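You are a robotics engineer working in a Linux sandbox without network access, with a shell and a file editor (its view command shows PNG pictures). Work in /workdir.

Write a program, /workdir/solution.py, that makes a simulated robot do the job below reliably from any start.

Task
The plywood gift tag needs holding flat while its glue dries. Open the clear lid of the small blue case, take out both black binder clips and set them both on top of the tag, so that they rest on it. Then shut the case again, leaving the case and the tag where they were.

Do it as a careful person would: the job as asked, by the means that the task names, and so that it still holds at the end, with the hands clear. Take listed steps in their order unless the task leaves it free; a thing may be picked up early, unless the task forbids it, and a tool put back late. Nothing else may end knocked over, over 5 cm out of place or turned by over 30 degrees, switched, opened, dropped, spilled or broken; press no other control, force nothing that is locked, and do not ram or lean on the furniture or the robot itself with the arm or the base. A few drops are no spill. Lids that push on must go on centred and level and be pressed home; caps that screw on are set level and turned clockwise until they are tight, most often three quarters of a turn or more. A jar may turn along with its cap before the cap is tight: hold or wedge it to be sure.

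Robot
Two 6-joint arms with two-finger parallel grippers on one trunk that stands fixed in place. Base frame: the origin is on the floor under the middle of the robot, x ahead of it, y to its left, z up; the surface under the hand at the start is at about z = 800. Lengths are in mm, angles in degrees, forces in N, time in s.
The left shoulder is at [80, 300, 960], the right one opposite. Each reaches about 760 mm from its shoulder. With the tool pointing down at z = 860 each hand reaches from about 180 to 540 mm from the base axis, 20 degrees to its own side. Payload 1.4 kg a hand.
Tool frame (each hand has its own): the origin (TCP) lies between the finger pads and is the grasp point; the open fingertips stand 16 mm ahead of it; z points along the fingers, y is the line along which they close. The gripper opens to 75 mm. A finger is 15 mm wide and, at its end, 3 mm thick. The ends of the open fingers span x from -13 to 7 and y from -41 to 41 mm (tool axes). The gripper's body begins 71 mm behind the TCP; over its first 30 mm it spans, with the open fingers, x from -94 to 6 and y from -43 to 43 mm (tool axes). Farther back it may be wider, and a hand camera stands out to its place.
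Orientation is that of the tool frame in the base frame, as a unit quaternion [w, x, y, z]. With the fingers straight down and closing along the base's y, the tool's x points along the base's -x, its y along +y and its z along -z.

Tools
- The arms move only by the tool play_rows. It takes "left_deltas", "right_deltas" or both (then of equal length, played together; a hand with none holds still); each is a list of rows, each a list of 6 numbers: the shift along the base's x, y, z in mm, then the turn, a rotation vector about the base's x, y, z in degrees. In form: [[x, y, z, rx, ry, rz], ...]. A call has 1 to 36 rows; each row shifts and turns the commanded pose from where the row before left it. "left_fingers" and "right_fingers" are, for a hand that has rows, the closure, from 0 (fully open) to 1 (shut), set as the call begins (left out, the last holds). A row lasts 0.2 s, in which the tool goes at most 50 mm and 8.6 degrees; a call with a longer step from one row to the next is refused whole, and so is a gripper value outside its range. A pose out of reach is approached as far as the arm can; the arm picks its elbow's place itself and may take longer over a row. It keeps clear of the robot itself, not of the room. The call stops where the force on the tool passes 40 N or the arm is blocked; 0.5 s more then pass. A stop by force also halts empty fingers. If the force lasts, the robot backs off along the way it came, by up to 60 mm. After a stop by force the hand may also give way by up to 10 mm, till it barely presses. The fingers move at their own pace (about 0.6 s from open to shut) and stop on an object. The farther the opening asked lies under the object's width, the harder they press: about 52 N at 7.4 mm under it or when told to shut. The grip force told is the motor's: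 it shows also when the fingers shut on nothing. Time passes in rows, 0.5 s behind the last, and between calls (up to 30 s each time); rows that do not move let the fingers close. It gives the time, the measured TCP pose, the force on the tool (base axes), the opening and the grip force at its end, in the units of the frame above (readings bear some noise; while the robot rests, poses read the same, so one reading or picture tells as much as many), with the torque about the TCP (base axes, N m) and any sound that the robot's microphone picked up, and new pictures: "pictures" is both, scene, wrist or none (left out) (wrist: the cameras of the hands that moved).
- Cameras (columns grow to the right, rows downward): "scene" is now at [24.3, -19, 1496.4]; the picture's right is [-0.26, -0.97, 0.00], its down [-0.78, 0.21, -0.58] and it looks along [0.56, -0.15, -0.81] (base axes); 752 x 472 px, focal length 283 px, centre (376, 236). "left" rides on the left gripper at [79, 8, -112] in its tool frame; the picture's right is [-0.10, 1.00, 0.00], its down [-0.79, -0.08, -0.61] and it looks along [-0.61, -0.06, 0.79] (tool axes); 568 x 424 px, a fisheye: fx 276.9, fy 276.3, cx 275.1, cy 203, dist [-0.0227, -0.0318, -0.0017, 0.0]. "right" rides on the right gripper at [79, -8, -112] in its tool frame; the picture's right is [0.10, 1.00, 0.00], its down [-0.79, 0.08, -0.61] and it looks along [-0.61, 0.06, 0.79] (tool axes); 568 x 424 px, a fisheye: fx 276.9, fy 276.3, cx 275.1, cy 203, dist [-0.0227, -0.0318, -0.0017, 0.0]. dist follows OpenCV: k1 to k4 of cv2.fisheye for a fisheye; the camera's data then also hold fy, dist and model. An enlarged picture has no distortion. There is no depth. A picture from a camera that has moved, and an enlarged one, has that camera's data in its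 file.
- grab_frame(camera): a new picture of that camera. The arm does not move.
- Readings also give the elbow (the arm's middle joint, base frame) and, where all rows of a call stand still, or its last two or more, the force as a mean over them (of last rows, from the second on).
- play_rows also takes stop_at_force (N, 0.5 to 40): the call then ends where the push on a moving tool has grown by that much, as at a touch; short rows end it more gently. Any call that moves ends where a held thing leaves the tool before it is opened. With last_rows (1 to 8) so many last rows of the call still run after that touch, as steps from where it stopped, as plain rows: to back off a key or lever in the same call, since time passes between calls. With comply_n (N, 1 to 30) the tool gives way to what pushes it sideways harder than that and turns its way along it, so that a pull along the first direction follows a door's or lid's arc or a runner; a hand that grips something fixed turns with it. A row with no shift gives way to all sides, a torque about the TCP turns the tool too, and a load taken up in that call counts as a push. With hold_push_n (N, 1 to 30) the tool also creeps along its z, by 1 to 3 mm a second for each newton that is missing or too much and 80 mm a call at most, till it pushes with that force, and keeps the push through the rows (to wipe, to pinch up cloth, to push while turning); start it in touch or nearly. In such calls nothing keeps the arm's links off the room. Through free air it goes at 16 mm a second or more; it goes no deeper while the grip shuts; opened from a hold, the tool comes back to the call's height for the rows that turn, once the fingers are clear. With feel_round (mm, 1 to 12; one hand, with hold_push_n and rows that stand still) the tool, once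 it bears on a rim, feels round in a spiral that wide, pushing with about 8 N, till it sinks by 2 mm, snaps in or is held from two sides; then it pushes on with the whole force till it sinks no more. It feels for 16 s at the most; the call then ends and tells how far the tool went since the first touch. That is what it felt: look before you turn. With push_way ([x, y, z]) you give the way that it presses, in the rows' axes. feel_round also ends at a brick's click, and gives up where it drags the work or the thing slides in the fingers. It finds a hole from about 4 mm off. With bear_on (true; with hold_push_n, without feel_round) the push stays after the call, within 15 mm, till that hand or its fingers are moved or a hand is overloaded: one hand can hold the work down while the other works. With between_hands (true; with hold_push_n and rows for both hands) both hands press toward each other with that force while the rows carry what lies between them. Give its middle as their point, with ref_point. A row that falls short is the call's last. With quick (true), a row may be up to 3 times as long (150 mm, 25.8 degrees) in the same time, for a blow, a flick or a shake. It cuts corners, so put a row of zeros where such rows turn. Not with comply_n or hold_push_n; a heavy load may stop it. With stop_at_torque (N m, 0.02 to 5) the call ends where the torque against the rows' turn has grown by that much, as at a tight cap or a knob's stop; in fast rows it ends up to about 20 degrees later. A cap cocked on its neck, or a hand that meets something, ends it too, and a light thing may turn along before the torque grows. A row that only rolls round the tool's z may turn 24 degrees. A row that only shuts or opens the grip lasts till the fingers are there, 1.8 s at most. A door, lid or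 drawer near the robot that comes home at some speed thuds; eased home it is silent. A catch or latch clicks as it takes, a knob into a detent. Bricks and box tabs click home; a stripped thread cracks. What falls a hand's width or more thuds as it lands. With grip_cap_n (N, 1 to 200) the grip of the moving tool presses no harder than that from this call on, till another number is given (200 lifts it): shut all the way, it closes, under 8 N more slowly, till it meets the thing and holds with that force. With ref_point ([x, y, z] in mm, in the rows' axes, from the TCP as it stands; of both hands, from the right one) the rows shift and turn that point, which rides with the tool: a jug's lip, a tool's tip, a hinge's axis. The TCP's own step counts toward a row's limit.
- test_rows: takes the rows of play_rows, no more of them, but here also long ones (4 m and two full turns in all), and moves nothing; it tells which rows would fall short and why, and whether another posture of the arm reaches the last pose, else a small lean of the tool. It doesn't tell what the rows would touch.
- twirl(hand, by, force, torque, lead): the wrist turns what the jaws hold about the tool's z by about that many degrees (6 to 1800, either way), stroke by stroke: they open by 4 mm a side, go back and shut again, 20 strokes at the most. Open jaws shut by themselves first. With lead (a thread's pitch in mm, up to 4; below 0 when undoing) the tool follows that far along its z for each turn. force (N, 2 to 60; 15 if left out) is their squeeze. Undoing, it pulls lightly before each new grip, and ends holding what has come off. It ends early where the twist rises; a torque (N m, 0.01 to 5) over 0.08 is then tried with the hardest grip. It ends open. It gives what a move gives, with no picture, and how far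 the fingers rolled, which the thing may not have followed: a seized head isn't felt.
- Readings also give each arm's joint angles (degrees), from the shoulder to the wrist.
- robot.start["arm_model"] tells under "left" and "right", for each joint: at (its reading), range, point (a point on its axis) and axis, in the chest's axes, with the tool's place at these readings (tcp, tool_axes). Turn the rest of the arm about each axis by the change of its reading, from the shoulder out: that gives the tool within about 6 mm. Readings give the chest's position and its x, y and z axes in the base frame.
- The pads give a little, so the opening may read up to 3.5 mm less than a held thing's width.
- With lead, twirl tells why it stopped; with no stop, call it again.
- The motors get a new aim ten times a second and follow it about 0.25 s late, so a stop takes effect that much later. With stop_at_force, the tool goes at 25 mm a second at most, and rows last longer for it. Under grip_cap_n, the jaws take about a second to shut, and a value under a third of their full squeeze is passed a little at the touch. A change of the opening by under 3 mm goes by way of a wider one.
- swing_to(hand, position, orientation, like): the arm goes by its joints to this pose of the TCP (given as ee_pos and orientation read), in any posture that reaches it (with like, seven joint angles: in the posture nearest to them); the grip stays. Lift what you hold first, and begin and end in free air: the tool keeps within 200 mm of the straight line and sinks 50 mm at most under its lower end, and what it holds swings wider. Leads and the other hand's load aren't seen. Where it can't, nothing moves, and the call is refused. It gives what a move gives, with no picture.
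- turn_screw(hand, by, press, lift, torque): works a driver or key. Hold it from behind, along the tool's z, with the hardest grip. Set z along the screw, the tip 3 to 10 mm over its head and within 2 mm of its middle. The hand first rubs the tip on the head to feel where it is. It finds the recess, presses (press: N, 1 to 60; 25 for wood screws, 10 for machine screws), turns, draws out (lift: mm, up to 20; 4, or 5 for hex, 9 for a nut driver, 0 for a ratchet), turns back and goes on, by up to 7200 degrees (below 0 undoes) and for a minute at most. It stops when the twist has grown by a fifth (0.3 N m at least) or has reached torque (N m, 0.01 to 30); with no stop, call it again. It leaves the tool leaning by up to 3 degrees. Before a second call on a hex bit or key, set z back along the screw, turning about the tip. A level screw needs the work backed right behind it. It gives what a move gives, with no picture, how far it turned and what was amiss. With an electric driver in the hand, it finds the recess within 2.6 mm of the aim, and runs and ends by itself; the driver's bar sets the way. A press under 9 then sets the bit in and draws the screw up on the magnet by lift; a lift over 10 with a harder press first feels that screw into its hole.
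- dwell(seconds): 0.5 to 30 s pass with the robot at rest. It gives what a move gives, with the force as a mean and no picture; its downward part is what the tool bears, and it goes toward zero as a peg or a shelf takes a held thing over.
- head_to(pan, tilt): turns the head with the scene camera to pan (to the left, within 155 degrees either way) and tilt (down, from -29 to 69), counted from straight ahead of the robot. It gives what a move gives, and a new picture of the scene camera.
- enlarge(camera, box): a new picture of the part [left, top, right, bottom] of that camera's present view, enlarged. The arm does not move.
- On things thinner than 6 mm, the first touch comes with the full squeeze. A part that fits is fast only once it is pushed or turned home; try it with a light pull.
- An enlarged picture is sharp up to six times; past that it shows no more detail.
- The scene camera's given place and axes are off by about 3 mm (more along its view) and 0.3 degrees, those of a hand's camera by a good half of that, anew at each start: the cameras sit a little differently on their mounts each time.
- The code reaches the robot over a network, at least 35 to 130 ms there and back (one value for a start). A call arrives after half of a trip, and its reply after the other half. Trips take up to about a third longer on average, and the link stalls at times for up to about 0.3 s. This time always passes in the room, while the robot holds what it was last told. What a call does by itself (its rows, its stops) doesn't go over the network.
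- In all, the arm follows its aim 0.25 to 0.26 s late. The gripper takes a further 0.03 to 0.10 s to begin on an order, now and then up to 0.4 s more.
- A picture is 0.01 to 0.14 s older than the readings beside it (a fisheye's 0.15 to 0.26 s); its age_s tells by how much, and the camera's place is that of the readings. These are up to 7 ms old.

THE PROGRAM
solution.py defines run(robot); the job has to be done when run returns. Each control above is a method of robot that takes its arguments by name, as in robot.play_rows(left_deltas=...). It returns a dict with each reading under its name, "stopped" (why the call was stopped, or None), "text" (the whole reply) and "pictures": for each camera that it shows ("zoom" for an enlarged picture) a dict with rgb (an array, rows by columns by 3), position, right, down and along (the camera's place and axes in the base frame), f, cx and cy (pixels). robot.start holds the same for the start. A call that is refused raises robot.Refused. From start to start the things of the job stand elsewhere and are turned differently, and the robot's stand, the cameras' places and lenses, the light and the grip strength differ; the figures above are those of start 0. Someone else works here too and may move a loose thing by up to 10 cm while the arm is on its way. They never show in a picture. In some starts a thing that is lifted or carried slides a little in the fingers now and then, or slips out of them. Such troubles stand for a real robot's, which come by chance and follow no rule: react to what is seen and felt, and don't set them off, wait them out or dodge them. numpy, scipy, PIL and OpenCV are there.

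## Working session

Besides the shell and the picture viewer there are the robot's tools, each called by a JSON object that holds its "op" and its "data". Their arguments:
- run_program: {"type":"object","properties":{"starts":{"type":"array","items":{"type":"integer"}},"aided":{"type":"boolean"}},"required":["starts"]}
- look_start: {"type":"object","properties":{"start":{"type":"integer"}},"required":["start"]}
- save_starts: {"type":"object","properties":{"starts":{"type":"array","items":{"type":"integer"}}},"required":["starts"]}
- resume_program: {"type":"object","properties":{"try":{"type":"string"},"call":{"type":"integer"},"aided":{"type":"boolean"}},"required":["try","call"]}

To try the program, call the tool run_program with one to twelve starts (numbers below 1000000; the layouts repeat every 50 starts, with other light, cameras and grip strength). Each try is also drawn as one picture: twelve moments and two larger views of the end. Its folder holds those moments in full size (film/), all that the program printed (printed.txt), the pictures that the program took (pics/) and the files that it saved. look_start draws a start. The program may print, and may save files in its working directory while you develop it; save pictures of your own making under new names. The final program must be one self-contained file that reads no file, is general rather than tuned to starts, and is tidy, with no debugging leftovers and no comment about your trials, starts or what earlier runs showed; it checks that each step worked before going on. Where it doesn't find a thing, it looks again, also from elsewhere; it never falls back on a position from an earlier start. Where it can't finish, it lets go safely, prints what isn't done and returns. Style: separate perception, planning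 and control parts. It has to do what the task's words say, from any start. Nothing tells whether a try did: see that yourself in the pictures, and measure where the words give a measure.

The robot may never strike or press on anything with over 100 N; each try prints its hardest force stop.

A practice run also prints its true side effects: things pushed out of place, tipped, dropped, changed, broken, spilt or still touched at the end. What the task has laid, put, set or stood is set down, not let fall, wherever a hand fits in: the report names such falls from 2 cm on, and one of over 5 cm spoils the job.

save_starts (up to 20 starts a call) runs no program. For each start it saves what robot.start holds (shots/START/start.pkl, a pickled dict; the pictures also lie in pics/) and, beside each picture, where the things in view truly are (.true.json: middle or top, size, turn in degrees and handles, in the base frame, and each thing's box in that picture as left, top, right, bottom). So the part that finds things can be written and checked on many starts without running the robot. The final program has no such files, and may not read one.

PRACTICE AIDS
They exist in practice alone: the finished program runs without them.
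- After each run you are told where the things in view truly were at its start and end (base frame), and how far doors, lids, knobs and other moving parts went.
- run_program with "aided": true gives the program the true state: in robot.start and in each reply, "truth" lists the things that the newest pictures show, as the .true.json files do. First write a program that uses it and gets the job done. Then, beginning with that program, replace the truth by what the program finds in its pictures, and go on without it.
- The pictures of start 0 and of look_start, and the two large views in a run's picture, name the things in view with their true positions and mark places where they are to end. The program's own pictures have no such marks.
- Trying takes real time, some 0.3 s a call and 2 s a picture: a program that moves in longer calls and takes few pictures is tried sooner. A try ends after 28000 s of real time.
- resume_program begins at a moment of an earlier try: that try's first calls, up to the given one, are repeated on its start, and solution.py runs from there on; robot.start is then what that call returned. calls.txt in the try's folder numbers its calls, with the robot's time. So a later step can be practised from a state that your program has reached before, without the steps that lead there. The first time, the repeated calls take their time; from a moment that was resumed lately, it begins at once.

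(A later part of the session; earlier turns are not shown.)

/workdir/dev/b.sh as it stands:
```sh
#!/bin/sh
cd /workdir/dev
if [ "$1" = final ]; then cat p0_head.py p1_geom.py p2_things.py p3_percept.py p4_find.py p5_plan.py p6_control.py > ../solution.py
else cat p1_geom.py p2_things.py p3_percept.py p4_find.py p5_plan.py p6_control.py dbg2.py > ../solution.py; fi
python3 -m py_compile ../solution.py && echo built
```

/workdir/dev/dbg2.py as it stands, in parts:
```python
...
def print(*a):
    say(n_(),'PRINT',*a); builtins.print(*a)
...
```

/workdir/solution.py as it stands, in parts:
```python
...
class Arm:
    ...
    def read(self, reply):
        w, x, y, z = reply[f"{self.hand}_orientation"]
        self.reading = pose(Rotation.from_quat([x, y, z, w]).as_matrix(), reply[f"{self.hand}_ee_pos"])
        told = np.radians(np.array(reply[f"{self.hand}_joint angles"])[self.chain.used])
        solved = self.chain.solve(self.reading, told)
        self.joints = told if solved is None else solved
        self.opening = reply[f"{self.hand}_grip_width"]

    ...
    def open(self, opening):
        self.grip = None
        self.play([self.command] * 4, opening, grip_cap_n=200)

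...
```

{"op": "run_program", "data": {"starts": [310,324,305]}}

```text
start 310: the program ran to its end; ended at 225 s after 97 calls; force stops 0; side effects: none; picture: runs/033_start310/film.png
truly, at the start (base frame, mm): clip case lid middle [534.0, 50.0, 831.0], turned to -0.0 degrees (shut 0.0, open 120.0); binder clip middle [535.0, 75.0, 811.0], turned -85.0 degrees; plywood gift tag middle [582.0, -125.0, 801.0], turned 55.0 degrees; binder clip middle [535.0, 25.0, 811.0], turned -85.0 degrees; clip case middle [535.0, 50.0, 815.0], turned -90.0 degrees; stamps drawer middle [598.0, 315.0, 618.0], slid to 0.0 (shut 0.0, open 340.0); embosser crank middle [757.0, 275.0, 870.0], turned to 0.0 degrees (shut 0.0, open 360.0); grey ink pad lid middle [679.0, -522.0, 820.0], turned 2.0 degrees; grey ink pad middle [679.0, -522.0, 814.0], turned 2.0 degrees; masking tape strip middle [792.0, -374.0, 813.0], turned -90.0 degrees; inks drawer middle [598.0, 315.0, 514.0], slid to 0.0 (shut 0.0, open 340.0); card panel middle [817.0, -266.0, 810.0], its own corners [[746.0, -213.0, 810.0], [748.0, -322.0, 810.0], [889.0, -319.0, 810.0], [887.0, -210.0, 810.0]], 100% lying open
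truly, at the end (base frame, mm): clip case lid middle [534.0, 52.0, 831.0], turned to -0.0 degrees (shut 0.0, open 120.0); binder clip middle [576.0, -145.0, 811.0], turned -50.0 degrees; plywood gift tag middle [582.0, -125.0, 801.0], turned 55.0 degrees; binder clip middle [590.0, -111.0, 811.0], turned -93.0 degrees; grey ink pad lid middle [679.0, -522.0, 820.0], turned 2.0 degrees; grey ink pad middle [679.0, -522.0, 814.0], turned 2.0 degrees; stamps drawer middle [598.0, 315.0, 618.0], slid to 0.0 (shut 0.0, open 340.0); clip case middle [535.0, 52.0, 815.0], turned -89.0 degrees; embosser crank middle [757.0, 275.0, 870.0], turned to 0.0 degrees (shut 0.0, open 360.0); masking tape strip middle [792.0, -374.0, 813.0], turned -90.0 degrees
truly, parts that move: clip case lid turns from 0 (shut) to 120 (open) degrees: -0 at the start, -0 to 105.5 on the way, -0 at the end; stamps drawer slides from 0 (shut) to 340 (open) mm: 0 at the start, 0 to 0 on the way, 0 at the end; embosser crank turns from 0 (shut) to 360 (open) degrees: 0 at the start, 0 to 0 on the way, 0 at the end; inks drawer slides from 0 (shut) to 340 (open) mm: 0 at the start, 0 to 0 on the way, 0 at the end; embossing folder leaf turns from 0 (shut) to 112 (open) degrees: -0 at the start, -0 to -0 on the way, -0 at the end; embosser platform slides from 0 (shut) to 252 (open) mm: 0 at the start, 0 to 0 on the way, 0 at the end
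Done: both clips rest on the tag and the case is shut.

start 324: the program ran to its end; ended at 294 s after 126 calls; force stops 0; side effects: none; picture: runs/033_start324/film.png
truly, at the start (base frame, mm): clip case lid middle [534.0, 50.0, 831.0], turned to -0.0 degrees (shut 0.0, open 120.0); binder clip middle [535.0, 75.0, 811.0], turned -85.0 degrees; plywood gift tag middle [482.0, -211.0, 801.0], turned 165.0 degrees; binder clip middle [535.0, 25.0, 811.0], turned -85.0 degrees; clip case middle [535.0, 50.0, 815.0], turned -90.0 degrees; stamps drawer middle [598.0, 315.0, 618.0], slid to 0.0 (shut 0.0, open 340.0); embosser crank middle [757.0, 275.0, 870.0], turned to 0.0 degrees (shut 0.0, open 360.0); grey ink pad lid middle [679.0, -522.0, 820.0], turned 2.0 degrees; grey ink pad middle [679.0, -522.0, 814.0], turned 2.0 degrees; masking tape strip middle [792.0, -374.0, 813.0], turned -90.0 degrees; inks drawer middle [598.0, 315.0, 514.0], slid to 0.0 (shut 0.0, open 340.0); card panel middle [817.0, -266.0, 810.0], its own corners [[746.0, -213.0, 810.0], [748.0, -322.0, 810.0], [889.0, -319.0, 810.0], [887.0, -210.0, 810.0]], 100% lying open
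truly, at the end (base frame, mm): clip case lid middle [539.0, 51.0, 831.0], turned to -0.0 degrees (shut 0.0, open 120.0); binder clip middle [462.0, -206.0, 811.0], turned -161.0 degrees; plywood gift tag middle [482.0, -211.0, 801.0], turned 165.0 degrees; binder clip middle [504.0, -213.0, 811.0], turned -17.0 degrees; grey ink pad lid middle [679.0, -522.0, 820.0], turned 2.0 degrees; grey ink pad middle [679.0, -522.0, 814.0], turned 2.0 degrees; stamps drawer middle [598.0, 315.0, 618.0], slid to 0.0 (shut 0.0, open 340.0); clip case middle [541.0, 51.0, 815.0], turned -89.0 degrees; embosser crank middle [757.0, 275.0, 870.0], turned to 0.0 degrees (shut 0.0, open 360.0); masking tape strip middle [792.0, -374.0, 813.0], turned -90.0 degrees
truly, parts that move: clip case lid turns from 0 (shut) to 120 (open) degrees: -0 at the start, -0 to 105.9 on the way, -0 at the end; stamps drawer slides from 0 (shut) to 340 (open) mm: 0 at the start, 0 to 0 on the way, 0 at the end; embosser crank turns from 0 (shut) to 360 (open) degrees: 0 at the start, 0 to 0 on the way, 0 at the end; inks drawer slides from 0 (shut) to 340 (open) mm: 0 at the start, 0 to 0 on the way, 0 at the end; embossing folder leaf turns from 0 (shut) to 112 (open) degrees: -0 at the start, -0 to -0 on the way, -0 at the end; embosser platform slides from 0 (shut) to 252 (open) mm: 0 at the start, 0 to 0 on the way, 0 at the end
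Looking again, as the right hand was stopped (stopped in row 15 (right hand): the held thing left the tool; the commanded pose is now the measured one)
Done: both clips rest on the tag and the case is shut.

start 305: the program ran to its end; ended at 210 s after 89 calls; force stops 0; side effects: none; picture: runs/033_start305/film.png
truly, at the start (base frame, mm): clip case lid middle [534.0, 50.0, 831.0], turned to -0.0 degrees (shut 0.0, open 120.0); binder clip middle [535.0, 75.0, 811.0], turned -85.0 degrees; plywood gift tag middle [472.0, -72.0, 801.0], turned -166.0 degrees; binder clip middle [535.0, 25.0, 811.0], turned -85.0 degrees; clip case middle [535.0, 50.0, 815.0], turned -90.0 degrees; stamps drawer middle [598.0, 315.0, 618.0], slid to 0.0 (shut 0.0, open 340.0); embosser crank middle [757.0, 275.0, 870.0], turned to 0.0 degrees (shut 0.0, open 360.0); grey ink pad lid middle [679.0, -522.0, 820.0], turned 2.0 degrees; grey ink pad middle [679.0, -522.0, 814.0], turned 2.0 degrees; masking tape strip middle [792.0, -374.0, 813.0], turned -90.0 degrees; inks drawer middle [598.0, 315.0, 514.0], slid to 0.0 (shut 0.0, open 340.0); card panel middle [817.0, -266.0, 810.0], its own corners [[746.0, -213.0, 810.0], [748.0, -322.0, 810.0], [889.0, -319.0, 810.0], [887.0, -210.0, 810.0]], 100% lying open
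truly, at the end (base frame, mm): clip case lid middle [539.0, 49.0, 831.0], turned to -0.0 degrees (shut 0.0, open 120.0); binder clip middle [456.0, -91.0, 811.0], turned -97.0 degrees; plywood gift tag middle [472.0, -72.0, 801.0], turned -166.0 degrees; binder clip middle [495.0, -68.0, 811.0], turned -147.0 degrees; grey ink pad lid middle [679.0, -522.0, 820.0], turned 2.0 degrees; grey ink pad middle [679.0, -522.0, 814.0], turned 2.0 degrees; stamps drawer middle [598.0, 315.0, 618.0], slid to 0.0 (shut 0.0, open 340.0); clip case middle [541.0, 49.0, 815.0], turned -90.0 degrees; embosser crank middle [757.0, 275.0, 870.0], turned to 0.0 degrees (shut 0.0, open 360.0); masking tape strip middle [792.0, -374.0, 813.0], turned -90.0 degrees
truly, parts that move: clip case lid turns from 0 (shut) to 120 (open) degrees: -0 at the start, -0 to 103.6 on the way, -0 at the end; stamps drawer slides from 0 (shut) to 340 (open) mm: 0 at the start, 0 to 0 on the way, 0 at the end; embosser crank turns from 0 (shut) to 360 (open) degrees: 0 at the start, 0 to 0 on the way, 0 at the end; inks drawer slides from 0 (shut) to 340 (open) mm: 0 at the start, 0 to 0 on the way, 0 at the end; embossing folder leaf turns from 0 (shut) to 112 (open) degrees: -0 at the start, -0 to -0 on the way, -0 at the end; embosser platform slides from 0 (shut) to 252 (open) mm: 0 at the start, 0 to 0 on the way, 0 at the end
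Done: both clips rest on the tag and the case is shut.
```

```bash
cd /workdir/dev; printf '\n\n' >> p5_plan.py; ./b.sh final; sed -n 1188,1196p ../solution.py; python3 - <<'E'
import re
s=open('/workdir/solution.py').read()
print([s[:m.start()].count('\n')+2 for m in re.finditer(r'[^\n]\n(?:\n)?(?:def |class |@dataclass|# ----)',s) if not s[:m.start()+1].endswith('@dataclass')], re.findall(r'\n{4,}',s))
E
md5sum ../solution.py
```

```text
built
            if way:
                return way
        raise Trouble("no hand can bring a clip from where it lies to the tag")


# ---------------------------------------------------------------- control: one arm


class Arm:
[20] []
2bb4df8b1091c96b6f8aea2a77204c90  ../solution.py
```

View /workdir/runs/033_start324/film.png

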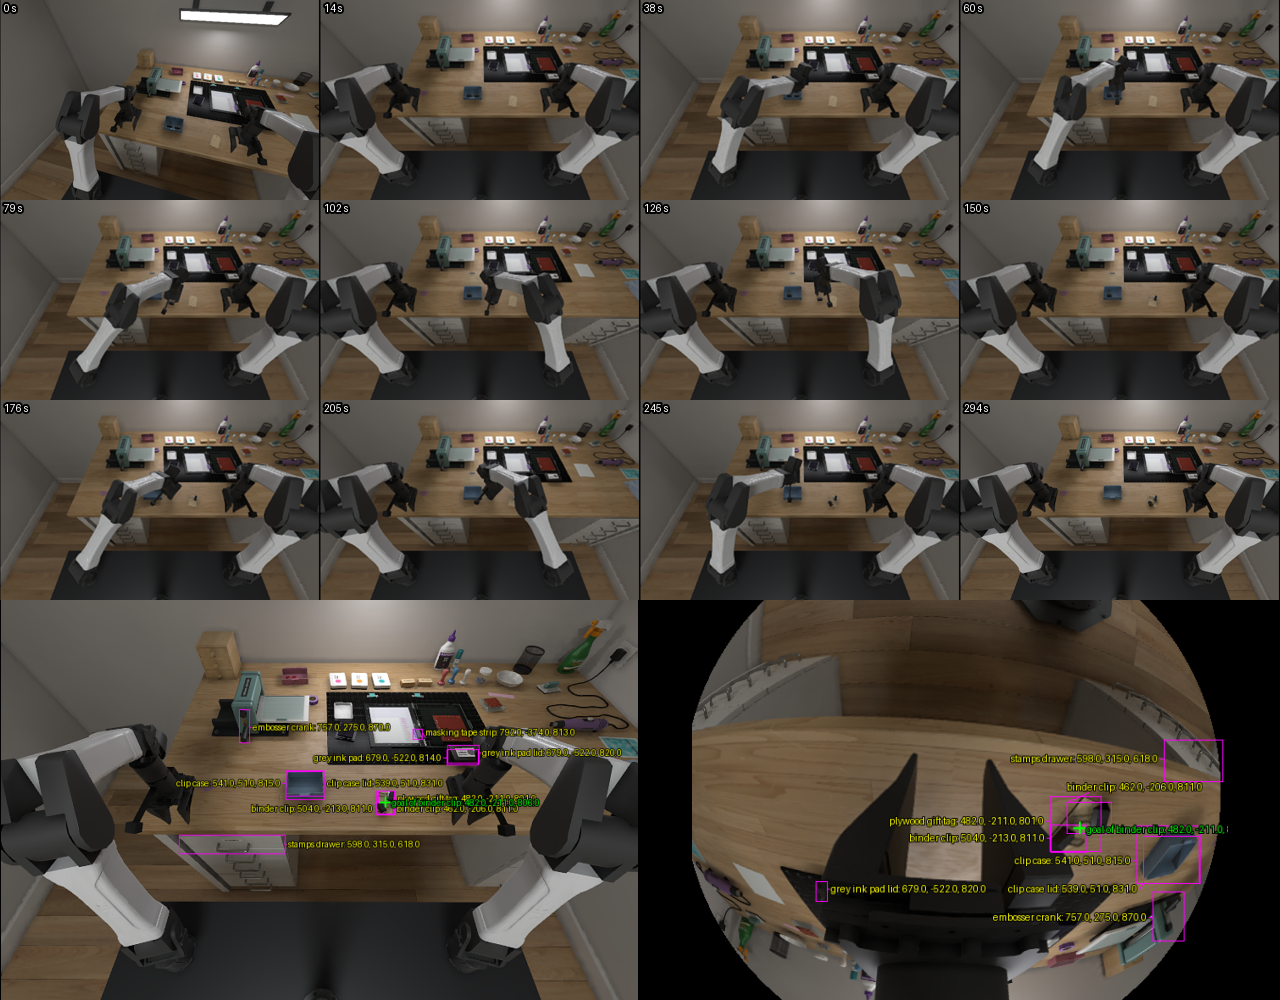

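{"op": "run_program", "data": {"starts": [35,36,37,38,39,40,41,42,43,44,45,46]}}

```text
start 35: the program ran to its end; ended at 275 s after 122 calls; force stops 0; side effects: none; picture: runs/034_start35/film.png
truly, at the start (base frame, mm): clip case lid middle [534.0, 100.0, 831.0], turned to -0.0 degrees (shut 0.0, open 120.0); binder clip middle [535.0, 125.0, 811.0], turned -85.0 degrees; plywood gift tag middle [548.0, -132.0, 801.0], turned -158.0 degrees; binder clip middle [535.0, 75.0, 811.0], turned -85.0 degrees; clip case middle [535.0, 100.0, 815.0], turned -90.0 degrees; grey ink pad lid middle [679.0, -472.0, 820.0], turned 2.0 degrees; grey ink pad middle [679.0, -472.0, 814.0], turned 2.0 degrees; stamps drawer middle [598.0, 365.0, 618.0], slid to 0.0 (shut 0.0, open 340.0); embosser crank middle [757.0, 325.0, 870.0], turned to 0.0 degrees (shut 0.0, open 360.0); masking tape strip middle [792.0, -324.0, 813.0], turned -90.0 degrees; inks drawer middle [598.0, 365.0, 514.0], slid to 0.0 (shut 0.0, open 340.0); card panel middle [817.0, -216.0, 810.0], its own corners [[746.0, -163.0, 810.0], [748.0, -272.0, 810.0], [889.0, -269.0, 810.0], [887.0, -160.0, 810.0]], 100% lying open
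truly, at the end (base frame, mm): clip case lid middle [538.0, 104.0, 831.0], turned to -0.0 degrees (shut 0.0, open 120.0); binder clip middle [530.0, -129.0, 811.0], turned -39.0 degrees; plywood gift tag middle [548.0, -132.0, 801.0], turned -158.0 degrees; binder clip middle [575.0, -125.0, 811.0], turned -47.0 degrees; clip case middle [540.0, 104.0, 815.0], turned -89.0 degrees; grey ink pad lid middle [679.0, -472.0, 820.0], turned 2.0 degrees; grey ink pad middle [679.0, -472.0, 814.0], turned 2.0 degrees; stamps drawer middle [598.0, 365.0, 618.0], slid to 0.0 (shut 0.0, open 340.0); embosser crank middle [757.0, 325.0, 870.0], turned to 0.0 degrees (shut 0.0, open 360.0); masking tape strip middle [792.0, -324.0, 813.0], turned -90.0 degrees; inks drawer middle [598.0, 365.0, 514.0], slid to 0.0 (shut 0.0, open 340.0)
truly, parts that move: clip case lid turns from 0 (shut) to 120 (open) degrees: -0 at the start, -0 to 104.7 on the way, -0 at the end; stamps drawer slides from 0 (shut) to 340 (open) mm: 0 at the start, 0 to 0 on the way, 0 at the end; embosser crank turns from 0 (shut) to 360 (open) degrees: 0 at the start, 0 to 0 on the way, 0 at the end; inks drawer slides from 0 (shut) to 340 (open) mm: 0 at the start, 0 to 0 on the way, 0 at the end; embossing folder leaf turns from 0 (shut) to 112 (open) degrees: -0 at the start, -0 to -0 on the way, -0 at the end; embosser platform slides from 0 (shut) to 252 (open) mm: 0 at the start, 0 to 0 on the way, 0 at the end
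Done: both clips rest on the tag and the case is shut.

start 36: the program ran to its end; ended at 190 s after 79 calls; force stops 0; side effects: none; picture: runs/034_start36/film.png
truly, at the start (base frame, mm): clip case lid middle [484.0, 50.0, 831.0], turned to -0.0 degrees (shut 0.0, open 120.0); binder clip middle [485.0, 75.0, 811.0], turned -85.0 degrees; plywood gift tag middle [405.0, -201.0, 801.0], turned -131.0 degrees; binder clip middle [485.0, 25.0, 811.0], turned -85.0 degrees; clip case middle [485.0, 50.0, 815.0], turned -90.0 degrees; stamps drawer middle [548.0, 315.0, 618.0], slid to 0.0 (shut 0.0, open 340.0); embosser crank middle [707.0, 275.0, 870.0], turned to 0.0 degrees (shut 0.0, open 360.0); grey ink pad lid middle [629.0, -522.0, 820.0], turned 2.0 degrees; grey ink pad middle [629.0, -522.0, 814.0], turned 2.0 degrees; masking tape strip middle [742.0, -374.0, 813.0], turned -90.0 degrees; card panel middle [767.0, -266.0, 810.0], its own corners [[696.0, -213.0, 810.0], [698.0, -322.0, 810.0], [839.0, -319.0, 810.0], [837.0, -210.0, 810.0]], 100% lying open; inks drawer middle [548.0, 315.0, 514.0], slid to 0.0 (shut 0.0, open 340.0); stamping press middle [798.0, -290.0, 812.0], turned -90.0 degrees; scrap paper sheet middle [798.0, -288.0, 809.0], its own corners [[689.0, -206.0, 809.0], [690.0, -371.0, 809.0], [907.0, -370.0, 809.0], [906.0, -204.0, 809.0]], 100% lying open; lilac ink pad middle [759.0, -104.0, 814.0], turned -105.0 degrees; glass craft mat middle [808.0, -344.0, 802.0], turned -90.0 degrees
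truly, at the end (base frame, mm): clip case lid middle [488.0, 51.0, 831.0], turned to -0.0 degrees (shut 0.0, open 120.0); binder clip middle [394.0, -217.0, 811.0], turned -90.0 degrees; plywood gift tag middle [405.0, -201.0, 801.0], turned -131.0 degrees; binder clip middle [423.0, -188.0, 811.0], turned -132.0 degrees; grey ink pad lid middle [629.0, -522.0, 820.0], turned 2.0 degrees; grey ink pad middle [629.0, -522.0, 814.0], turned 2.0 degrees; stamps drawer middle [548.0, 315.0, 618.0], slid to 0.0 (shut 0.0, open 340.0); embosser crank middle [707.0, 275.0, 870.0], turned to 0.0 degrees (shut 0.0, open 360.0); clip case middle [489.0, 51.0, 815.0], turned -89.0 degrees; masking tape strip middle [742.0, -374.0, 813.0], turned -90.0 degrees; card panel middle [767.0, -266.0, 810.0], its own corners [[696.0, -213.0, 810.0], [698.0, -322.0, 810.0], [839.0, -319.0, 810.0], [837.0, -210.0, 810.0]], 100% lying open; inks drawer middle [548.0, 315.0, 514.0], slid to 0.0 (shut 0.0, open 340.0); background stamp middle [770.0, -513.0, 817.0], turned -89.0 degrees
truly, parts that move: clip case lid turns from 0 (shut) to 120 (open) degrees: -0 at the start, -0 to 104.9 on the way, -0 at the end; stamps drawer slides from 0 (shut) to 340 (open) mm: 0 at the start, 0 to 0 on the way, 0 at the end; embosser crank turns from 0 (shut) to 360 (open) degrees: 0 at the start, 0 to 0 on the way, 0 at the end; inks drawer slides from 0 (shut) to 340 (open) mm: 0 at the start, 0 to 0 on the way, 0 at the end; embossing folder leaf turns from 0 (shut) to 112 (open) degrees: -0 at the start, -0 to -0 on the way, -0 at the end; embosser platform slides from 0 (shut) to 252 (open) mm: 0 at the start, 0 to 0 on the way, 0 at the end
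Done: both clips rest on the tag and the case is shut.

start 37: the program ran to its end; ended at 262 s after 120 calls; force stops 0; side effects: none; picture: runs/034_start37/film.png
truly, at the start (base frame, mm): clip case lid middle [534.0, 100.0, 831.0], turned to -0.0 degrees (shut 0.0, open 120.0); binder clip middle [535.0, 125.0, 811.0], turned -85.0 degrees; plywood gift tag middle [539.0, -41.0, 801.0], turned 126.0 degrees; binder clip middle [535.0, 75.0, 811.0], turned -85.0 degrees; clip case middle [535.0, 100.0, 815.0], turned -90.0 degrees; grey ink pad lid middle [679.0, -472.0, 820.0], turned 2.0 degrees; grey ink pad middle [679.0, -472.0, 814.0], turned 2.0 degrees; stamps drawer middle [598.0, 365.0, 618.0], slid to 0.0 (shut 0.0, open 340.0); embosser crank middle [757.0, 325.0, 870.0], turned to 0.0 degrees (shut 0.0, open 360.0); masking tape strip middle [792.0, -324.0, 813.0], turned -90.0 degrees; inks drawer middle [598.0, 365.0, 514.0], slid to 0.0 (shut 0.0, open 340.0); card panel middle [817.0, -216.0, 810.0], its own corners [[746.0, -163.0, 810.0], [748.0, -272.0, 810.0], [889.0, -269.0, 810.0], [887.0, -160.0, 810.0]], 100% lying open
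truly, at the end (base frame, mm): clip case lid middle [539.0, 104.0, 831.0], turned to -0.0 degrees (shut 0.0, open 120.0); binder clip middle [532.0, -24.0, 811.0], turned -93.0 degrees; plywood gift tag middle [538.0, -39.0, 801.0], turned 126.0 degrees; binder clip middle [561.0, -54.0, 811.0], turned -54.0 degrees; clip case middle [540.0, 104.0, 815.0], turned -89.0 degrees; grey ink pad lid middle [679.0, -472.0, 820.0], turned 2.0 degrees; grey ink pad middle [679.0, -472.0, 814.0], turned 2.0 degrees; stamps drawer middle [598.0, 365.0, 618.0], slid to 0.0 (shut 0.0, open 340.0); embosser crank middle [757.0, 325.0, 870.0], turned to 0.0 degrees (shut 0.0, open 360.0)
truly, parts that move: clip case lid turns from 0 (shut) to 120 (open) degrees: -0 at the start, -0 to 106.2 on the way, -0 at the end; stamps drawer slides from 0 (shut) to 340 (open) mm: 0 at the start, 0 to 0 on the way, 0 at the end; embosser crank turns from 0 (shut) to 360 (open) degrees: 0 at the start, 0 to 0 on the way, 0 at the end; inks drawer slides from 0 (shut) to 340 (open) mm: 0 at the start, 0 to 0 on the way, 0 at the end; embossing folder leaf turns from 0 (shut) to 112 (open) degrees: -0 at the start, -0 to -0 on the way, -0 at the end; embosser platform slides from 0 (shut) to 252 (open) mm: 0 at the start, 0 to 0 on the way, 0 at the end
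Done: both clips rest on the tag and the case is shut.

start 38: the program ran to its end; ended at 195 s after 85 calls; force stops 0; side effects: none; picture: runs/034_start38/film.png
truly, at the start (base frame, mm): clip case lid middle [434.0, 100.0, 831.0], turned to -0.0 degrees (shut 0.0, open 120.0); binder clip middle [435.0, 125.0, 811.0], turned -85.0 degrees; plywood gift tag middle [367.0, -30.0, 801.0], turned 133.0 degrees; binder clip middle [435.0, 75.0, 811.0], turned -85.0 degrees; clip case middle [435.0, 100.0, 815.0], turned -90.0 degrees; grey ink pad lid middle [579.0, -472.0, 820.0], turned 2.0 degrees; embosser crank middle [657.0, 325.0, 870.0], turned to 0.0 degrees (shut 0.0, open 360.0); grey ink pad middle [579.0, -472.0, 814.0], turned 2.0 degrees; stamps drawer middle [498.0, 365.0, 618.0], slid to 0.0 (shut 0.0, open 340.0); masking tape strip middle [692.0, -324.0, 813.0], turned -90.0 degrees; card panel middle [717.0, -216.0, 810.0], its own corners [[646.0, -163.0, 810.0], [648.0, -272.0, 810.0], [789.0, -269.0, 810.0], [787.0, -160.0, 810.0]], 100% lying open; scrap paper sheet middle [748.0, -238.0, 809.0], its own corners [[639.0, -156.0, 809.0], [640.0, -321.0, 809.0], [857.0, -320.0, 809.0], [856.0, -154.0, 809.0]], 100% lying open; stamping press middle [748.0, -240.0, 812.0], turned -90.0 degrees; background stamp middle [720.0, -463.0, 817.0], turned -89.0 degrees; glass craft mat middle [758.0, -294.0, 802.0], turned -90.0 degrees; stamping press lid middle [749.0, -446.0, 812.0], turned to 181.0 degrees (shut 0.0, open 181.0)
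truly, at the end (base frame, mm): clip case lid middle [439.0, 99.0, 831.0], turned to -0.0 degrees (shut 0.0, open 120.0); binder clip middle [358.0, -15.0, 811.0], turned -86.0 degrees; plywood gift tag middle [367.0, -30.0, 801.0], turned 133.0 degrees; binder clip middle [385.0, -43.0, 811.0], turned -46.0 degrees; grey ink pad lid middle [579.0, -472.0, 820.0], turned 2.0 degrees; grey ink pad middle [579.0, -472.0, 814.0], turned 2.0 degrees; embosser crank middle [657.0, 325.0, 870.0], turned to 0.0 degrees (shut 0.0, open 360.0); stamps drawer middle [498.0, 365.0, 618.0], slid to 0.0 (shut 0.0, open 340.0); clip case middle [440.0, 99.0, 815.0], turned -89.0 degrees; masking tape strip middle [692.0, -324.0, 813.0], turned -90.0 degrees; background stamp middle [720.0, -463.0, 817.0], turned -89.0 degrees; inks drawer middle [498.0, 365.0, 514.0], slid to 0.0 (shut 0.0, open 340.0); card panel middle [717.0, -216.0, 810.0], its own corners [[646.0, -163.0, 810.0], [648.0, -272.0, 810.0], [789.0, -269.0, 810.0], [787.0, -160.0, 810.0]], 100% lying open; stamping press lid middle [749.0, -446.0, 812.0], turned to 181.0 degrees (shut 0.0, open 181.0); foam pad middle [749.0, -455.0, 807.0], its own corners [[636.0, -377.0, 807.0], [644.0, -543.0, 806.0], [862.0, -532.0, 807.0], [854.0, -367.0, 807.0]], 100% lying open; glass craft mat middle [758.0, -294.0, 802.0], turned -90.0 degrees
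truly, parts that move: clip case lid turns from 0 (shut) to 120 (open) degrees: -0 at the start, -0 to 104.4 on the way, -0 at the end; embosser crank turns from 0 (shut) to 360 (open) degrees: 0 at the start, 0 to 0 on the way, 0 at the end; stamps drawer slides from 0 (shut) to 340 (open) mm: 0 at the start, 0 to 0 on the way, 0 at the end; stamping press lid turns from 0 (shut) to 181 (open) degrees: 181 at the start, 181 to 181 on the way, 181 at the end; inks drawer slides from 0 (shut) to 340 (open) mm: 0 at the start, 0 to 0 on the way, 0 at the end; embossing folder leaf turns from 0 (shut) to 112 (open) degrees: -0 at the start, -0 to -0 on the way, -0 at the end; embosser platform slides from 0 (shut) to 252 (open) mm: 0 at the start, 0 to 0 on the way, 0 at the end
Done: both clips rest on the tag and the case is shut.

start 39: the program ran to its end; ended at 193 s after 78 calls; force stops 0; side effects: none; picture: runs/034_start39/film.png
truly, at the start (base frame, mm): clip case lid middle [484.0, 50.0, 831.0], turned to -0.0 degrees (shut 0.0, open 120.0); binder clip middle [485.0, 75.0, 811.0], turned -85.0 degrees; plywood gift tag middle [543.0, -151.0, 801.0], turned -69.0 degrees; binder clip middle [485.0, 25.0, 811.0], turned -85.0 degrees; clip case middle [485.0, 50.0, 815.0], turned -90.0 degrees; stamps drawer middle [548.0, 315.0, 618.0], slid to 0.0 (shut 0.0, open 340.0); embosser crank middle [707.0, 275.0, 870.0], turned to 0.0 degrees (shut 0.0, open 360.0); grey ink pad lid middle [629.0, -522.0, 820.0], turned 2.0 degrees; grey ink pad middle [629.0, -522.0, 814.0], turned 2.0 degrees; masking tape strip middle [742.0, -374.0, 813.0], turned -90.0 degrees; card panel middle [767.0, -266.0, 810.0], its own corners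 [[696.0, -213.0, 810.0], [698.0, -322.0, 810.0], [839.0, -319.0, 810.0], [837.0, -210.0, 810.0]], 100% lying open; inks drawer middle [548.0, 315.0, 514.0], slid to 0.0 (shut 0.0, open 340.0); stamping press middle [798.0, -290.0, 812.0], turned -90.0 degrees; scrap paper sheet middle [798.0, -288.0, 809.0], its own corners [[689.0, -206.0, 809.0], [690.0, -371.0, 809.0], [907.0, -370.0, 809.0], [906.0, -204.0, 809.0]], 100% lying open; lilac ink pad middle [759.0, -104.0, 814.0], turned -105.0 degrees; glass craft mat middle [808.0, -344.0, 802.0], turned -90.0 degrees
truly, at the end (base frame, mm): clip case lid middle [490.0, 48.0, 831.0], turned to -0.0 degrees (shut 0.0, open 120.0); binder clip middle [558.0, -173.0, 811.0], turned -70.0 degrees; plywood gift tag middle [543.0, -151.0, 801.0], turned -69.0 degrees; binder clip middle [541.0, -128.0, 811.0], turned -68.0 degrees; grey ink pad lid middle [629.0, -522.0, 820.0], turned 2.0 degrees; grey ink pad middle [629.0, -522.0, 814.0], turned 2.0 degrees; stamps drawer middle [548.0, 315.0, 618.0], slid to 0.0 (shut 0.0, open 340.0); clip case middle [491.0, 48.0, 815.0], turned -90.0 degrees; embosser crank middle [707.0, 275.0, 870.0], turned to 0.0 degrees (shut 0.0, open 360.0); masking tape strip middle [742.0, -374.0, 813.0], turned -90.0 degrees; inks drawer middle [548.0, 315.0, 514.0], slid to 0.0 (shut 0.0, open 340.0); card panel middle [767.0, -266.0, 810.0], its own corners [[696.0, -213.0, 810.0], [698.0, -322.0, 810.0], [839.0, -319.0, 810.0], [837.0, -210.0, 810.0]], 100% lying open; background stamp middle [770.0, -513.0, 817.0], turned -89.0 degrees
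truly, parts that move: clip case lid turns from 0 (shut) to 120 (open) degrees: -0 at the start, -0 to 105.4 on the way, -0 at the end; stamps drawer slides from 0 (shut) to 340 (open) mm: 0 at the start, 0 to 0 on the way, 0 at the end; embosser crank turns from 0 (shut) to 360 (open) degrees: 0 at the start, 0 to 0 on the way, 0 at the end; inks drawer slides from 0 (shut) to 340 (open) mm: 0 at the start, 0 to 0 on the way, 0 at the end; embossing folder leaf turns from 0 (shut) to 112 (open) degrees: -0 at the start, -0 to -0 on the way, -0 at the end; embosser platform slides from 0 (shut) to 252 (open) mm: 0 at the start, 0 to 0 on the way, 0 at the end
Done: both clips rest on the tag and the case is shut.

start 40: the program ran to its end; ended at 193 s after 86 calls; force stops 0; side effects: none; picture: runs/034_start40/film.png
truly, at the start (base frame, mm): clip case lid middle [434.0, 50.0, 831.0], turned to -0.0 degrees (shut 0.0, open 120.0); binder clip middle [435.0, 75.0, 811.0], turned -85.0 degrees; plywood gift tag middle [440.0, -247.0, 801.0], turned -154.0 degrees; binder clip middle [435.0, 25.0, 811.0], turned -85.0 degrees; embosser crank middle [657.0, 275.0, 870.0], turned to 0.0 degrees (shut 0.0, open 360.0); clip case middle [435.0, 50.0, 815.0], turned -90.0 degrees; stamps drawer middle [498.0, 315.0, 618.0], slid to 0.0 (shut 0.0, open 340.0); grey ink pad lid middle [579.0, -522.0, 820.0], turned 2.0 degrees; grey ink pad middle [579.0, -522.0, 814.0], turned 2.0 degrees; masking tape strip middle [692.0, -374.0, 813.0], turned -90.0 degrees; card panel middle [717.0, -266.0, 810.0], its own corners [[646.0, -213.0, 810.0], [648.0, -322.0, 810.0], [789.0, -319.0, 810.0], [787.0, -210.0, 810.0]], 100% lying open; stamping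 press middle [748.0, -290.0, 812.0], turned -90.0 degrees; scrap paper sheet middle [748.0, -288.0, 809.0], its own corners [[639.0, -206.0, 809.0], [640.0, -371.0, 809.0], [857.0, -370.0, 809.0], [856.0, -204.0, 809.0]], 100% lying open; glass craft mat middle [758.0, -344.0, 802.0], turned -90.0 degrees; lilac ink pad middle [709.0, -104.0, 814.0], turned -105.0 degrees; inks drawer middle [498.0, 315.0, 514.0], slid to 0.0 (shut 0.0, open 340.0)
truly, at the end (base frame, mm): clip case lid middle [437.0, 50.0, 831.0], turned to -0.0 degrees (shut 0.0, open 120.0); binder clip middle [425.0, -258.0, 811.0], turned -113.0 degrees; plywood gift tag middle [440.0, -247.0, 801.0], turned -154.0 degrees; binder clip middle [462.0, -245.0, 811.0], turned -157.0 degrees; grey ink pad lid middle [579.0, -522.0, 820.0], turned 2.0 degrees; grey ink pad middle [579.0, -522.0, 814.0], turned 2.0 degrees; embosser crank middle [657.0, 275.0, 870.0], turned to 0.0 degrees (shut 0.0, open 360.0); stamps drawer middle [498.0, 315.0, 618.0], slid to 0.0 (shut 0.0, open 340.0); masking tape strip middle [692.0, -374.0, 813.0], turned -90.0 degrees; clip case middle [439.0, 50.0, 815.0], turned -89.0 degrees; card panel middle [717.0, -266.0, 810.0], its own corners [[646.0, -213.0, 810.0], [648.0, -322.0, 810.0], [789.0, -319.0, 810.0], [787.0, -210.0, 810.0]], 100% lying open; background stamp middle [720.0, -513.0, 817.0], turned -89.0 degrees; scrap paper sheet middle [748.0, -288.0, 809.0], its own corners [[639.0, -206.0, 809.0], [640.0, -371.0, 809.0], [857.0, -370.0, 809.0], [856.0, -204.0, 809.0]], 100% lying open; stamping press middle [748.0, -290.0, 812.0], turned -90.0 degrees; glass craft mat middle [758.0, -344.0, 802.0], turned -90.0 degrees; inks drawer middle [498.0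, 315.0, 514.0], slid to 0.0 (shut 0.0, open 340.0)
truly, parts that move: clip case lid turns from 0 (shut) to 120 (open) degrees: -0 at the start, -0 to 105.4 on the way, -0 at the end; embosser crank turns from 0 (shut) to 360 (open) degrees: 0 at the start, 0 to 0 on the way, 0 at the end; stamps drawer slides from 0 (shut) to 340 (open) mm: 0 at the start, 0 to 0 on the way, 0 at the end; inks drawer slides from 0 (shut) to 340 (open) mm: 0 at the start, 0 to 0 on the way, 0 at the end; embossing folder leaf turns from 0 (shut) to 112 (open) degrees: -0 at the start, -0 to -0 on the way, -0 at the end; embosser platform slides from 0 (shut) to 252 (open) mm: 0 at the start, 0 to 0 on the way, 0 at the end
Done: both clips rest on the tag and the case is shut.

start 41: the program ran to its end; ended at 197 s after 85 calls; force stops 0; side effects: none; picture: runs/034_start41/film.png
truly, at the start (base frame, mm): clip case lid middle [484.0, 50.0, 831.0], turned to -0.0 degrees (shut 0.0, open 120.0); binder clip middle [485.0, 75.0, 811.0], turned -85.0 degrees; plywood gift tag middle [499.0, -100.0, 801.0], turned -102.0 degrees; binder clip middle [485.0, 25.0, 811.0], turned -85.0 degrees; clip case middle [485.0, 50.0, 815.0], turned -90.0 degrees; stamps drawer middle [548.0, 315.0, 618.0], slid to 0.0 (shut 0.0, open 340.0); embosser crank middle [707.0, 275.0, 870.0], turned to 0.0 degrees (shut 0.0, open 360.0); grey ink pad lid middle [629.0, -522.0, 820.0], turned 2.0 degrees; grey ink pad middle [629.0, -522.0, 814.0], turned 2.0 degrees; masking tape strip middle [742.0, -374.0, 813.0], turned -90.0 degrees; card panel middle [767.0, -266.0, 810.0], its own corners [[696.0, -213.0, 810.0], [698.0, -322.0, 810.0], [839.0, -319.0, 810.0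], [837.0, -210.0, 810.0]], 100% lying open; inks drawer middle [548.0, 315.0, 514.0], slid to 0.0 (shut 0.0, open 340.0); stamping press middle [798.0, -290.0, 812.0], turned -90.0 degrees; scrap paper sheet middle [798.0, -288.0, 809.0], its own corners [[689.0, -206.0, 809.0], [690.0, -371.0, 809.0], [907.0, -370.0, 809.0], [906.0, -204.0, 809.0]], 100% lying open; lilac ink pad middle [759.0, -104.0, 814.0], turned -105.0 degrees; glass craft mat middle [808.0, -344.0, 802.0], turned -90.0 degrees
truly, at the end (base frame, mm): clip case lid middle [487.0, 52.0, 831.0], turned to -0.0 degrees (shut 0.0, open 120.0); binder clip middle [495.0, -123.0, 811.0], turned -79.0 degrees; plywood gift tag middle [499.0, -100.0, 801.0], turned -102.0 degrees; binder clip middle [510.0, -79.0, 811.0], turned -102.0 degrees; grey ink pad lid middle [629.0, -522.0, 820.0], turned 2.0 degrees; grey ink pad middle [629.0, -522.0, 814.0], turned 2.0 degrees; stamps drawer middle [548.0, 315.0, 618.0], slid to 0.0 (shut 0.0, open 340.0); clip case middle [488.0, 52.0, 815.0], turned -89.0 degrees; embosser crank middle [707.0, 275.0, 870.0], turned to 0.0 degrees (shut 0.0, open 360.0); masking tape strip middle [742.0, -374.0, 813.0], turned -90.0 degrees; card panel middle [767.0, -266.0, 810.0], its own corners [[696.0, -213.0, 810.0], [698.0, -322.0, 810.0], [839.0, -319.0, 810.0], [837.0, -210.0, 810.0]], 100% lying open; inks drawer middle [548.0, 315.0, 514.0], slid to 0.0 (shut 0.0, open 340.0); background stamp middle [770.0, -513.0, 817.0], turned -89.0 degrees
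truly, parts that move: clip case lid turns from 0 (shut) to 120 (open) degrees: -0 at the start, -0 to 105.3 on the way, -0 at the end; stamps drawer slides from 0 (shut) to 340 (open) mm: 0 at the start, 0 to 0 on the way, 0 at the end; embosser crank turns from 0 (shut) to 360 (open) degrees: 0 at the start, 0 to 0 on the way, 0 at the end; inks drawer slides from 0 (shut) to 340 (open) mm: 0 at the start, 0 to 0 on the way, 0 at the end; embossing folder leaf turns from 0 (shut) to 112 (open) degrees: -0 at the start, -0 to -0 on the way, -0 at the end; embosser platform slides from 0 (shut) to 252 (open) mm: 0 at the start, 0 to 0 on the way, 0 at the end
Done: both clips rest on the tag and the case is shut.

start 42: the program ran to its end; ended at 205 s after 95 calls; force stops 0; side effects: none; picture: runs/034_start42/film.png
truly, at the start (base frame, mm): clip case lid middle [484.0, 50.0, 831.0], turned to -0.0 degrees (shut 0.0, open 120.0); binder clip middle [485.0, 75.0, 811.0], turned -85.0 degrees; plywood gift tag middle [487.0, -113.0, 801.0], turned -114.0 degrees; binder clip middle [485.0, 25.0, 811.0], turned -85.0 degrees; clip case middle [485.0, 50.0, 815.0], turned -90.0 degrees; stamps drawer middle [548.0, 315.0, 618.0], slid to 0.0 (shut 0.0, open 340.0); embosser crank middle [707.0, 275.0, 870.0], turned to 0.0 degrees (shut 0.0, open 360.0); grey ink pad lid middle [629.0, -522.0, 820.0], turned 2.0 degrees; grey ink pad middle [629.0, -522.0, 814.0], turned 2.0 degrees; masking tape strip middle [742.0, -374.0, 813.0], turned -90.0 degrees; card panel middle [767.0, -266.0, 810.0], its own corners [[696.0, -213.0, 810.0], [698.0, -322.0, 810.0], [839.0, -319.0, 810.0], [837.0, -210.0, 810.0]], 100% lying open; inks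 drawer middle [548.0, 315.0, 514.0], slid to 0.0 (shut 0.0, open 340.0); stamping press middle [798.0, -290.0, 812.0], turned -90.0 degrees; scrap paper sheet middle [798.0, -288.0, 809.0], its own corners [[689.0, -206.0, 809.0], [690.0, -371.0, 809.0], [907.0, -370.0, 809.0], [906.0, -204.0, 809.0]], 100% lying open; lilac ink pad middle [759.0, -104.0, 814.0], turned -105.0 degrees; glass craft mat middle [808.0, -344.0, 802.0], turned -90.0 degrees
truly, at the end (base frame, mm): clip case lid middle [486.0, 52.0, 831.0], turned to -0.0 degrees (shut 0.0, open 120.0); binder clip middle [481.0, -139.0, 811.0], turned -113.0 degrees; plywood gift tag middle [487.0, -113.0, 801.0], turned -114.0 degrees; binder clip middle [502.0, -96.0, 811.0], turned -114.0 degrees; grey ink pad lid middle [629.0, -522.0, 820.0], turned 2.0 degrees; grey ink pad middle [629.0, -522.0, 814.0], turned 2.0 degrees; stamps drawer middle [548.0, 315.0, 618.0], slid to 0.0 (shut 0.0, open 340.0); clip case middle [488.0, 52.0, 815.0], turned -90.0 degrees; embosser crank middle [707.0, 275.0, 870.0], turned to 0.0 degrees (shut 0.0, open 360.0); masking tape strip middle [742.0, -374.0, 813.0], turned -90.0 degrees; inks drawer middle [548.0, 315.0, 514.0], slid to 0.0 (shut 0.0, open 340.0); card panel middle [767.0, -266.0, 810.0], its own corners [[696.0, -213.0, 810.0], [698.0, -322.0, 810.0], [839.0, -319.0, 810.0], [837.0, -210.0, 810.0]], 100% lying open; background stamp middle [770.0, -513.0, 817.0], turned -89.0 degrees
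truly, parts that move: clip case lid turns from 0 (shut) to 120 (open) degrees: -0 at the start, -0 to 105 on the way, -0 at the end; stamps drawer slides from 0 (shut) to 340 (open) mm: 0 at the start, 0 to 0 on the way, 0 at the end; embosser crank turns from 0 (shut) to 360 (open) degrees: 0 at the start, 0 to 0 on the way, 0 at the end; inks drawer slides from 0 (shut) to 340 (open) mm: 0 at the start, 0 to 0 on the way, 0 at the end; embossing folder leaf turns from 0 (shut) to 112 (open) degrees: -0 at the start, -0 to -0 on the way, -0 at the end; embosser platform slides from 0 (shut) to 252 (open) mm: 0 at the start, 0 to 0 on the way, 0 at the end
Done: both clips rest on the tag and the case is shut.

start 43: the program ran to its end; ended at 204 s after 90 calls; force stops 0; side effects: none; picture: runs/034_start43/film.png
truly, at the start (base frame, mm): clip case lid middle [434.0, 50.0, 831.0], turned to -0.0 degrees (shut 0.0, open 120.0); binder clip middle [435.0, 75.0, 811.0], turned -85.0 degrees; plywood gift tag middle [422.0, -156.0, 801.0], turned -16.0 degrees; binder clip middle [435.0, 25.0, 811.0], turned -85.0 degrees; embosser crank middle [657.0, 275.0, 870.0], turned to 0.0 degrees (shut 0.0, open 360.0); clip case middle [435.0, 50.0, 815.0], turned -90.0 degrees; stamps drawer middle [498.0, 315.0, 618.0], slid to 0.0 (shut 0.0, open 340.0); grey ink pad lid middle [579.0, -522.0, 820.0], turned 2.0 degrees; grey ink pad middle [579.0, -522.0, 814.0], turned 2.0 degrees; masking tape strip middle [692.0, -374.0, 813.0], turned -90.0 degrees; card panel middle [717.0, -266.0, 810.0], its own corners [[646.0, -213.0, 810.0], [648.0, -322.0, 810.0], [789.0, -319.0, 810.0], [787.0, -210.0, 810.0]], 100% lying open; stamping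 press middle [748.0, -290.0, 812.0], turned -90.0 degrees; scrap paper sheet middle [748.0, -288.0, 809.0], its own corners [[639.0, -206.0, 809.0], [640.0, -371.0, 809.0], [857.0, -370.0, 809.0], [856.0, -204.0, 809.0]], 100% lying open; glass craft mat middle [758.0, -344.0, 802.0], turned -90.0 degrees; lilac ink pad middle [709.0, -104.0, 814.0], turned -105.0 degrees; inks drawer middle [498.0, 315.0, 514.0], slid to 0.0 (shut 0.0, open 340.0)
truly, at the end (base frame, mm): clip case lid middle [439.0, 54.0, 831.0], turned to -0.0 degrees (shut 0.0, open 120.0); binder clip middle [386.0, -162.0, 811.0], turned -86.0 degrees; plywood gift tag middle [356.0, -165.0, 801.0], turned -16.0 degrees; binder clip middle [337.0, -154.0, 811.0], turned -14.0 degrees; grey ink pad lid middle [579.0, -522.0, 820.0], turned 2.0 degrees; grey ink pad middle [579.0, -522.0, 814.0], turned 2.0 degrees; embosser crank middle [657.0, 275.0, 870.0], turned to 0.0 degrees (shut 0.0, open 360.0); stamps drawer middle [498.0, 315.0, 618.0], slid to 0.0 (shut 0.0, open 340.0); masking tape strip middle [692.0, -374.0, 813.0], turned -90.0 degrees; clip case middle [440.0, 54.0, 815.0], turned -89.0 degrees; card panel middle [717.0, -266.0, 810.0], its own corners [[646.0, -213.0, 810.0], [648.0, -322.0, 810.0], [789.0, -319.0, 810.0], [787.0, -210.0, 810.0]], 100% lying open; background stamp middle [720.0, -513.0, 817.0], turned -89.0 degrees; scrap paper sheet middle [748.0, -288.0, 809.0], its own corners [[639.0, -206.0, 809.0], [640.0, -371.0, 809.0], [857.0, -370.0, 809.0], [856.0, -204.0, 809.0]], 100% lying open; stamping press middle [748.0, -290.0, 812.0], turned -90.0 degrees; glass craft mat middle [758.0, -344.0, 802.0], turned -90.0 degrees; stamping press lid middle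 [749.0, -496.0, 812.0], turned to 181.0 degrees (shut 0.0, open 181.0)
truly, parts that move: clip case lid turns from 0 (shut) to 120 (open) degrees: -0 at the start, -0 to 104.1 on the way, -0 at the end; embosser crank turns from 0 (shut) to 360 (open) degrees: 0 at the start, 0 to 0 on the way, 0 at the end; stamps drawer slides from 0 (shut) to 340 (open) mm: 0 at the start, 0 to 0 on the way, 0 at the end; inks drawer slides from 0 (shut) to 340 (open) mm: 0 at the start, 0 to 0 on the way, 0 at the end; embossing folder leaf turns from 0 (shut) to 112 (open) degrees: -0 at the start, -0 to -0 on the way, -0 at the end; embosser platform slides from 0 (shut) to 252 (open) mm: 0 at the start, 0 to 0 on the way, 0 at the end; stamping press lid turns from 0 (shut) to 181 (open) degrees: 181 at the start, 181 to 181 on the way, 181 at the end
Done: both clips rest on the tag and the case is shut.

start 44: the program ran to its end; ended at 225 s after 95 calls; force stops 0; side effects: none; picture: runs/034_start44/film.png
truly, at the start (base frame, mm): clip case lid middle [484.0, 100.0, 831.0], turned to -0.0 degrees (shut 0.0, open 120.0); binder clip middle [485.0, 125.0, 811.0], turned -85.0 degrees; plywood gift tag middle [413.0, -169.0, 801.0], turned -146.0 degrees; binder clip middle [485.0, 75.0, 811.0], turned -85.0 degrees; clip case middle [485.0, 100.0, 815.0], turned -90.0 degrees; grey ink pad lid middle [629.0, -472.0, 820.0], turned 2.0 degrees; grey ink pad middle [629.0, -472.0, 814.0], turned 2.0 degrees; embosser crank middle [707.0, 325.0, 870.0], turned to 0.0 degrees (shut 0.0, open 360.0); stamps drawer middle [548.0, 365.0, 618.0], slid to 0.0 (shut 0.0, open 340.0); masking tape strip middle [742.0, -324.0, 813.0], turned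 -90.0 degrees; card panel middle [767.0, -216.0, 810.0], its own corners [[696.0, -163.0, 810.0], [698.0, -272.0, 810.0], [839.0, -269.0, 810.0], [837.0, -160.0, 810.0]], 100% lying open; inks drawer middle [548.0, 365.0, 514.0], slid to 0.0 (shut 0.0, open 340.0); scrap paper sheet middle [798.0, -238.0, 809.0], its own corners [[689.0, -156.0, 809.0], [690.0, -321.0, 809.0], [907.0, -320.0, 809.0], [906.0, -154.0, 809.0]], 100% lying open; stamping press middle [798.0, -240.0, 812.0], turned -90.0 degrees; background stamp middle [770.0, -463.0, 817.0], turned -89.0 degrees; glass craft mat middle [808.0, -294.0, 802.0], turned -90.0 degrees
truly, at the end (base frame, mm): clip case lid middle [490.0, 103.0, 831.0], turned to -0.0 degrees (shut 0.0, open 120.0); binder clip middle [397.0, -182.0, 811.0], turned -112.0 degrees; plywood gift tag middle [413.0, -169.0, 801.0], turned -146.0 degrees; binder clip middle [429.0, -153.0, 811.0], turned 34.0 degrees; grey ink pad lid middle [629.0, -472.0, 820.0], turned 2.0 degrees; grey ink pad middle [629.0, -472.0, 814.0], turned 2.0 degrees; clip case middle [491.0, 103.0, 815.0], turned -89.0 degrees; stamps drawer middle [548.0, 365.0, 618.0], slid to 0.0 (shut 0.0, open 340.0); embosser crank middle [707.0, 325.0, 870.0], turned to 0.0 degrees (shut 0.0, open 360.0); masking tape strip middle [742.0, -324.0, 813.0], turned -90.0 degrees; inks drawer middle [548.0, 365.0, 514.0], slid to 0.0 (shut 0.0, open 340.0); background stamp middle [770.0, -463.0, 817.0], turned -89.0 degrees
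truly, parts that move: clip case lid turns from 0 (shut) to 120 (open) degrees: -0 at the start, -0 to 106.1 on the way, -0 at the end; embosser crank turns from 0 (shut) to 360 (open) degrees: 0 at the start, 0 to 0 on the way, 0 at the end; stamps drawer slides from 0 (shut) to 340 (open) mm: 0 at the start, 0 to 0 on the way, 0 at the end; inks drawer slides from 0 (shut) to 340 (open) mm: 0 at the start, 0 to 0 on the way, 0 at the end; embossing folder leaf turns from 0 (shut) to 112 (open) degrees: -0 at the start, -0 to -0 on the way, -0 at the end; embosser platform slides from 0 (shut) to 252 (open) mm: 0 at the start, 0 to 0 on the way, 0 at the end
Done: both clips rest on the tag and the case is shut.

start 45: the program ran to its end; ended at 288 s after 126 calls; force stops 0; side effects: none; picture: runs/034_start45/film.png
truly, at the start (base frame, mm): clip case lid middle [484.0, 100.0, 831.0], turned to -0.0 degrees (shut 0.0, open 120.0); binder clip middle [485.0, 125.0, 811.0], turned -85.0 degrees; plywood gift tag middle [478.0, -209.0, 801.0], turned -38.0 degrees; binder clip middle [485.0, 75.0, 811.0], turned -85.0 degrees; clip case middle [485.0, 100.0, 815.0], turned -90.0 degrees; grey ink pad lid middle [629.0, -472.0, 820.0], turned 2.0 degrees; grey ink pad middle [629.0, -472.0, 814.0], turned 2.0 degrees; embosser crank middle [707.0, 325.0, 870.0], turned to 0.0 degrees (shut 0.0, open 360.0); stamps drawer middle [548.0, 365.0, 618.0], slid to 0.0 (shut 0.0, open 340.0); masking tape strip middle [742.0, -324.0, 813.0], turned -90.0 degrees; card panel middle [767.0, -216.0, 810.0], its own corners [[696.0, -163.0, 810.0], [698.0, -272.0, 810.0], [839.0, -269.0, 810.0], [837.0, -160.0, 810.0]], 100% lying open;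 inks drawer middle [548.0, 365.0, 514.0], slid to 0.0 (shut 0.0, open 340.0); scrap paper sheet middle [798.0, -238.0, 809.0], its own corners [[689.0, -156.0, 809.0], [690.0, -321.0, 809.0], [907.0, -320.0, 809.0], [906.0, -154.0, 809.0]], 100% lying open; stamping press middle [798.0, -240.0, 812.0], turned -90.0 degrees; background stamp middle [770.0, -463.0, 817.0], turned -89.0 degrees; glass craft mat middle [808.0, -294.0, 802.0], turned -90.0 degrees
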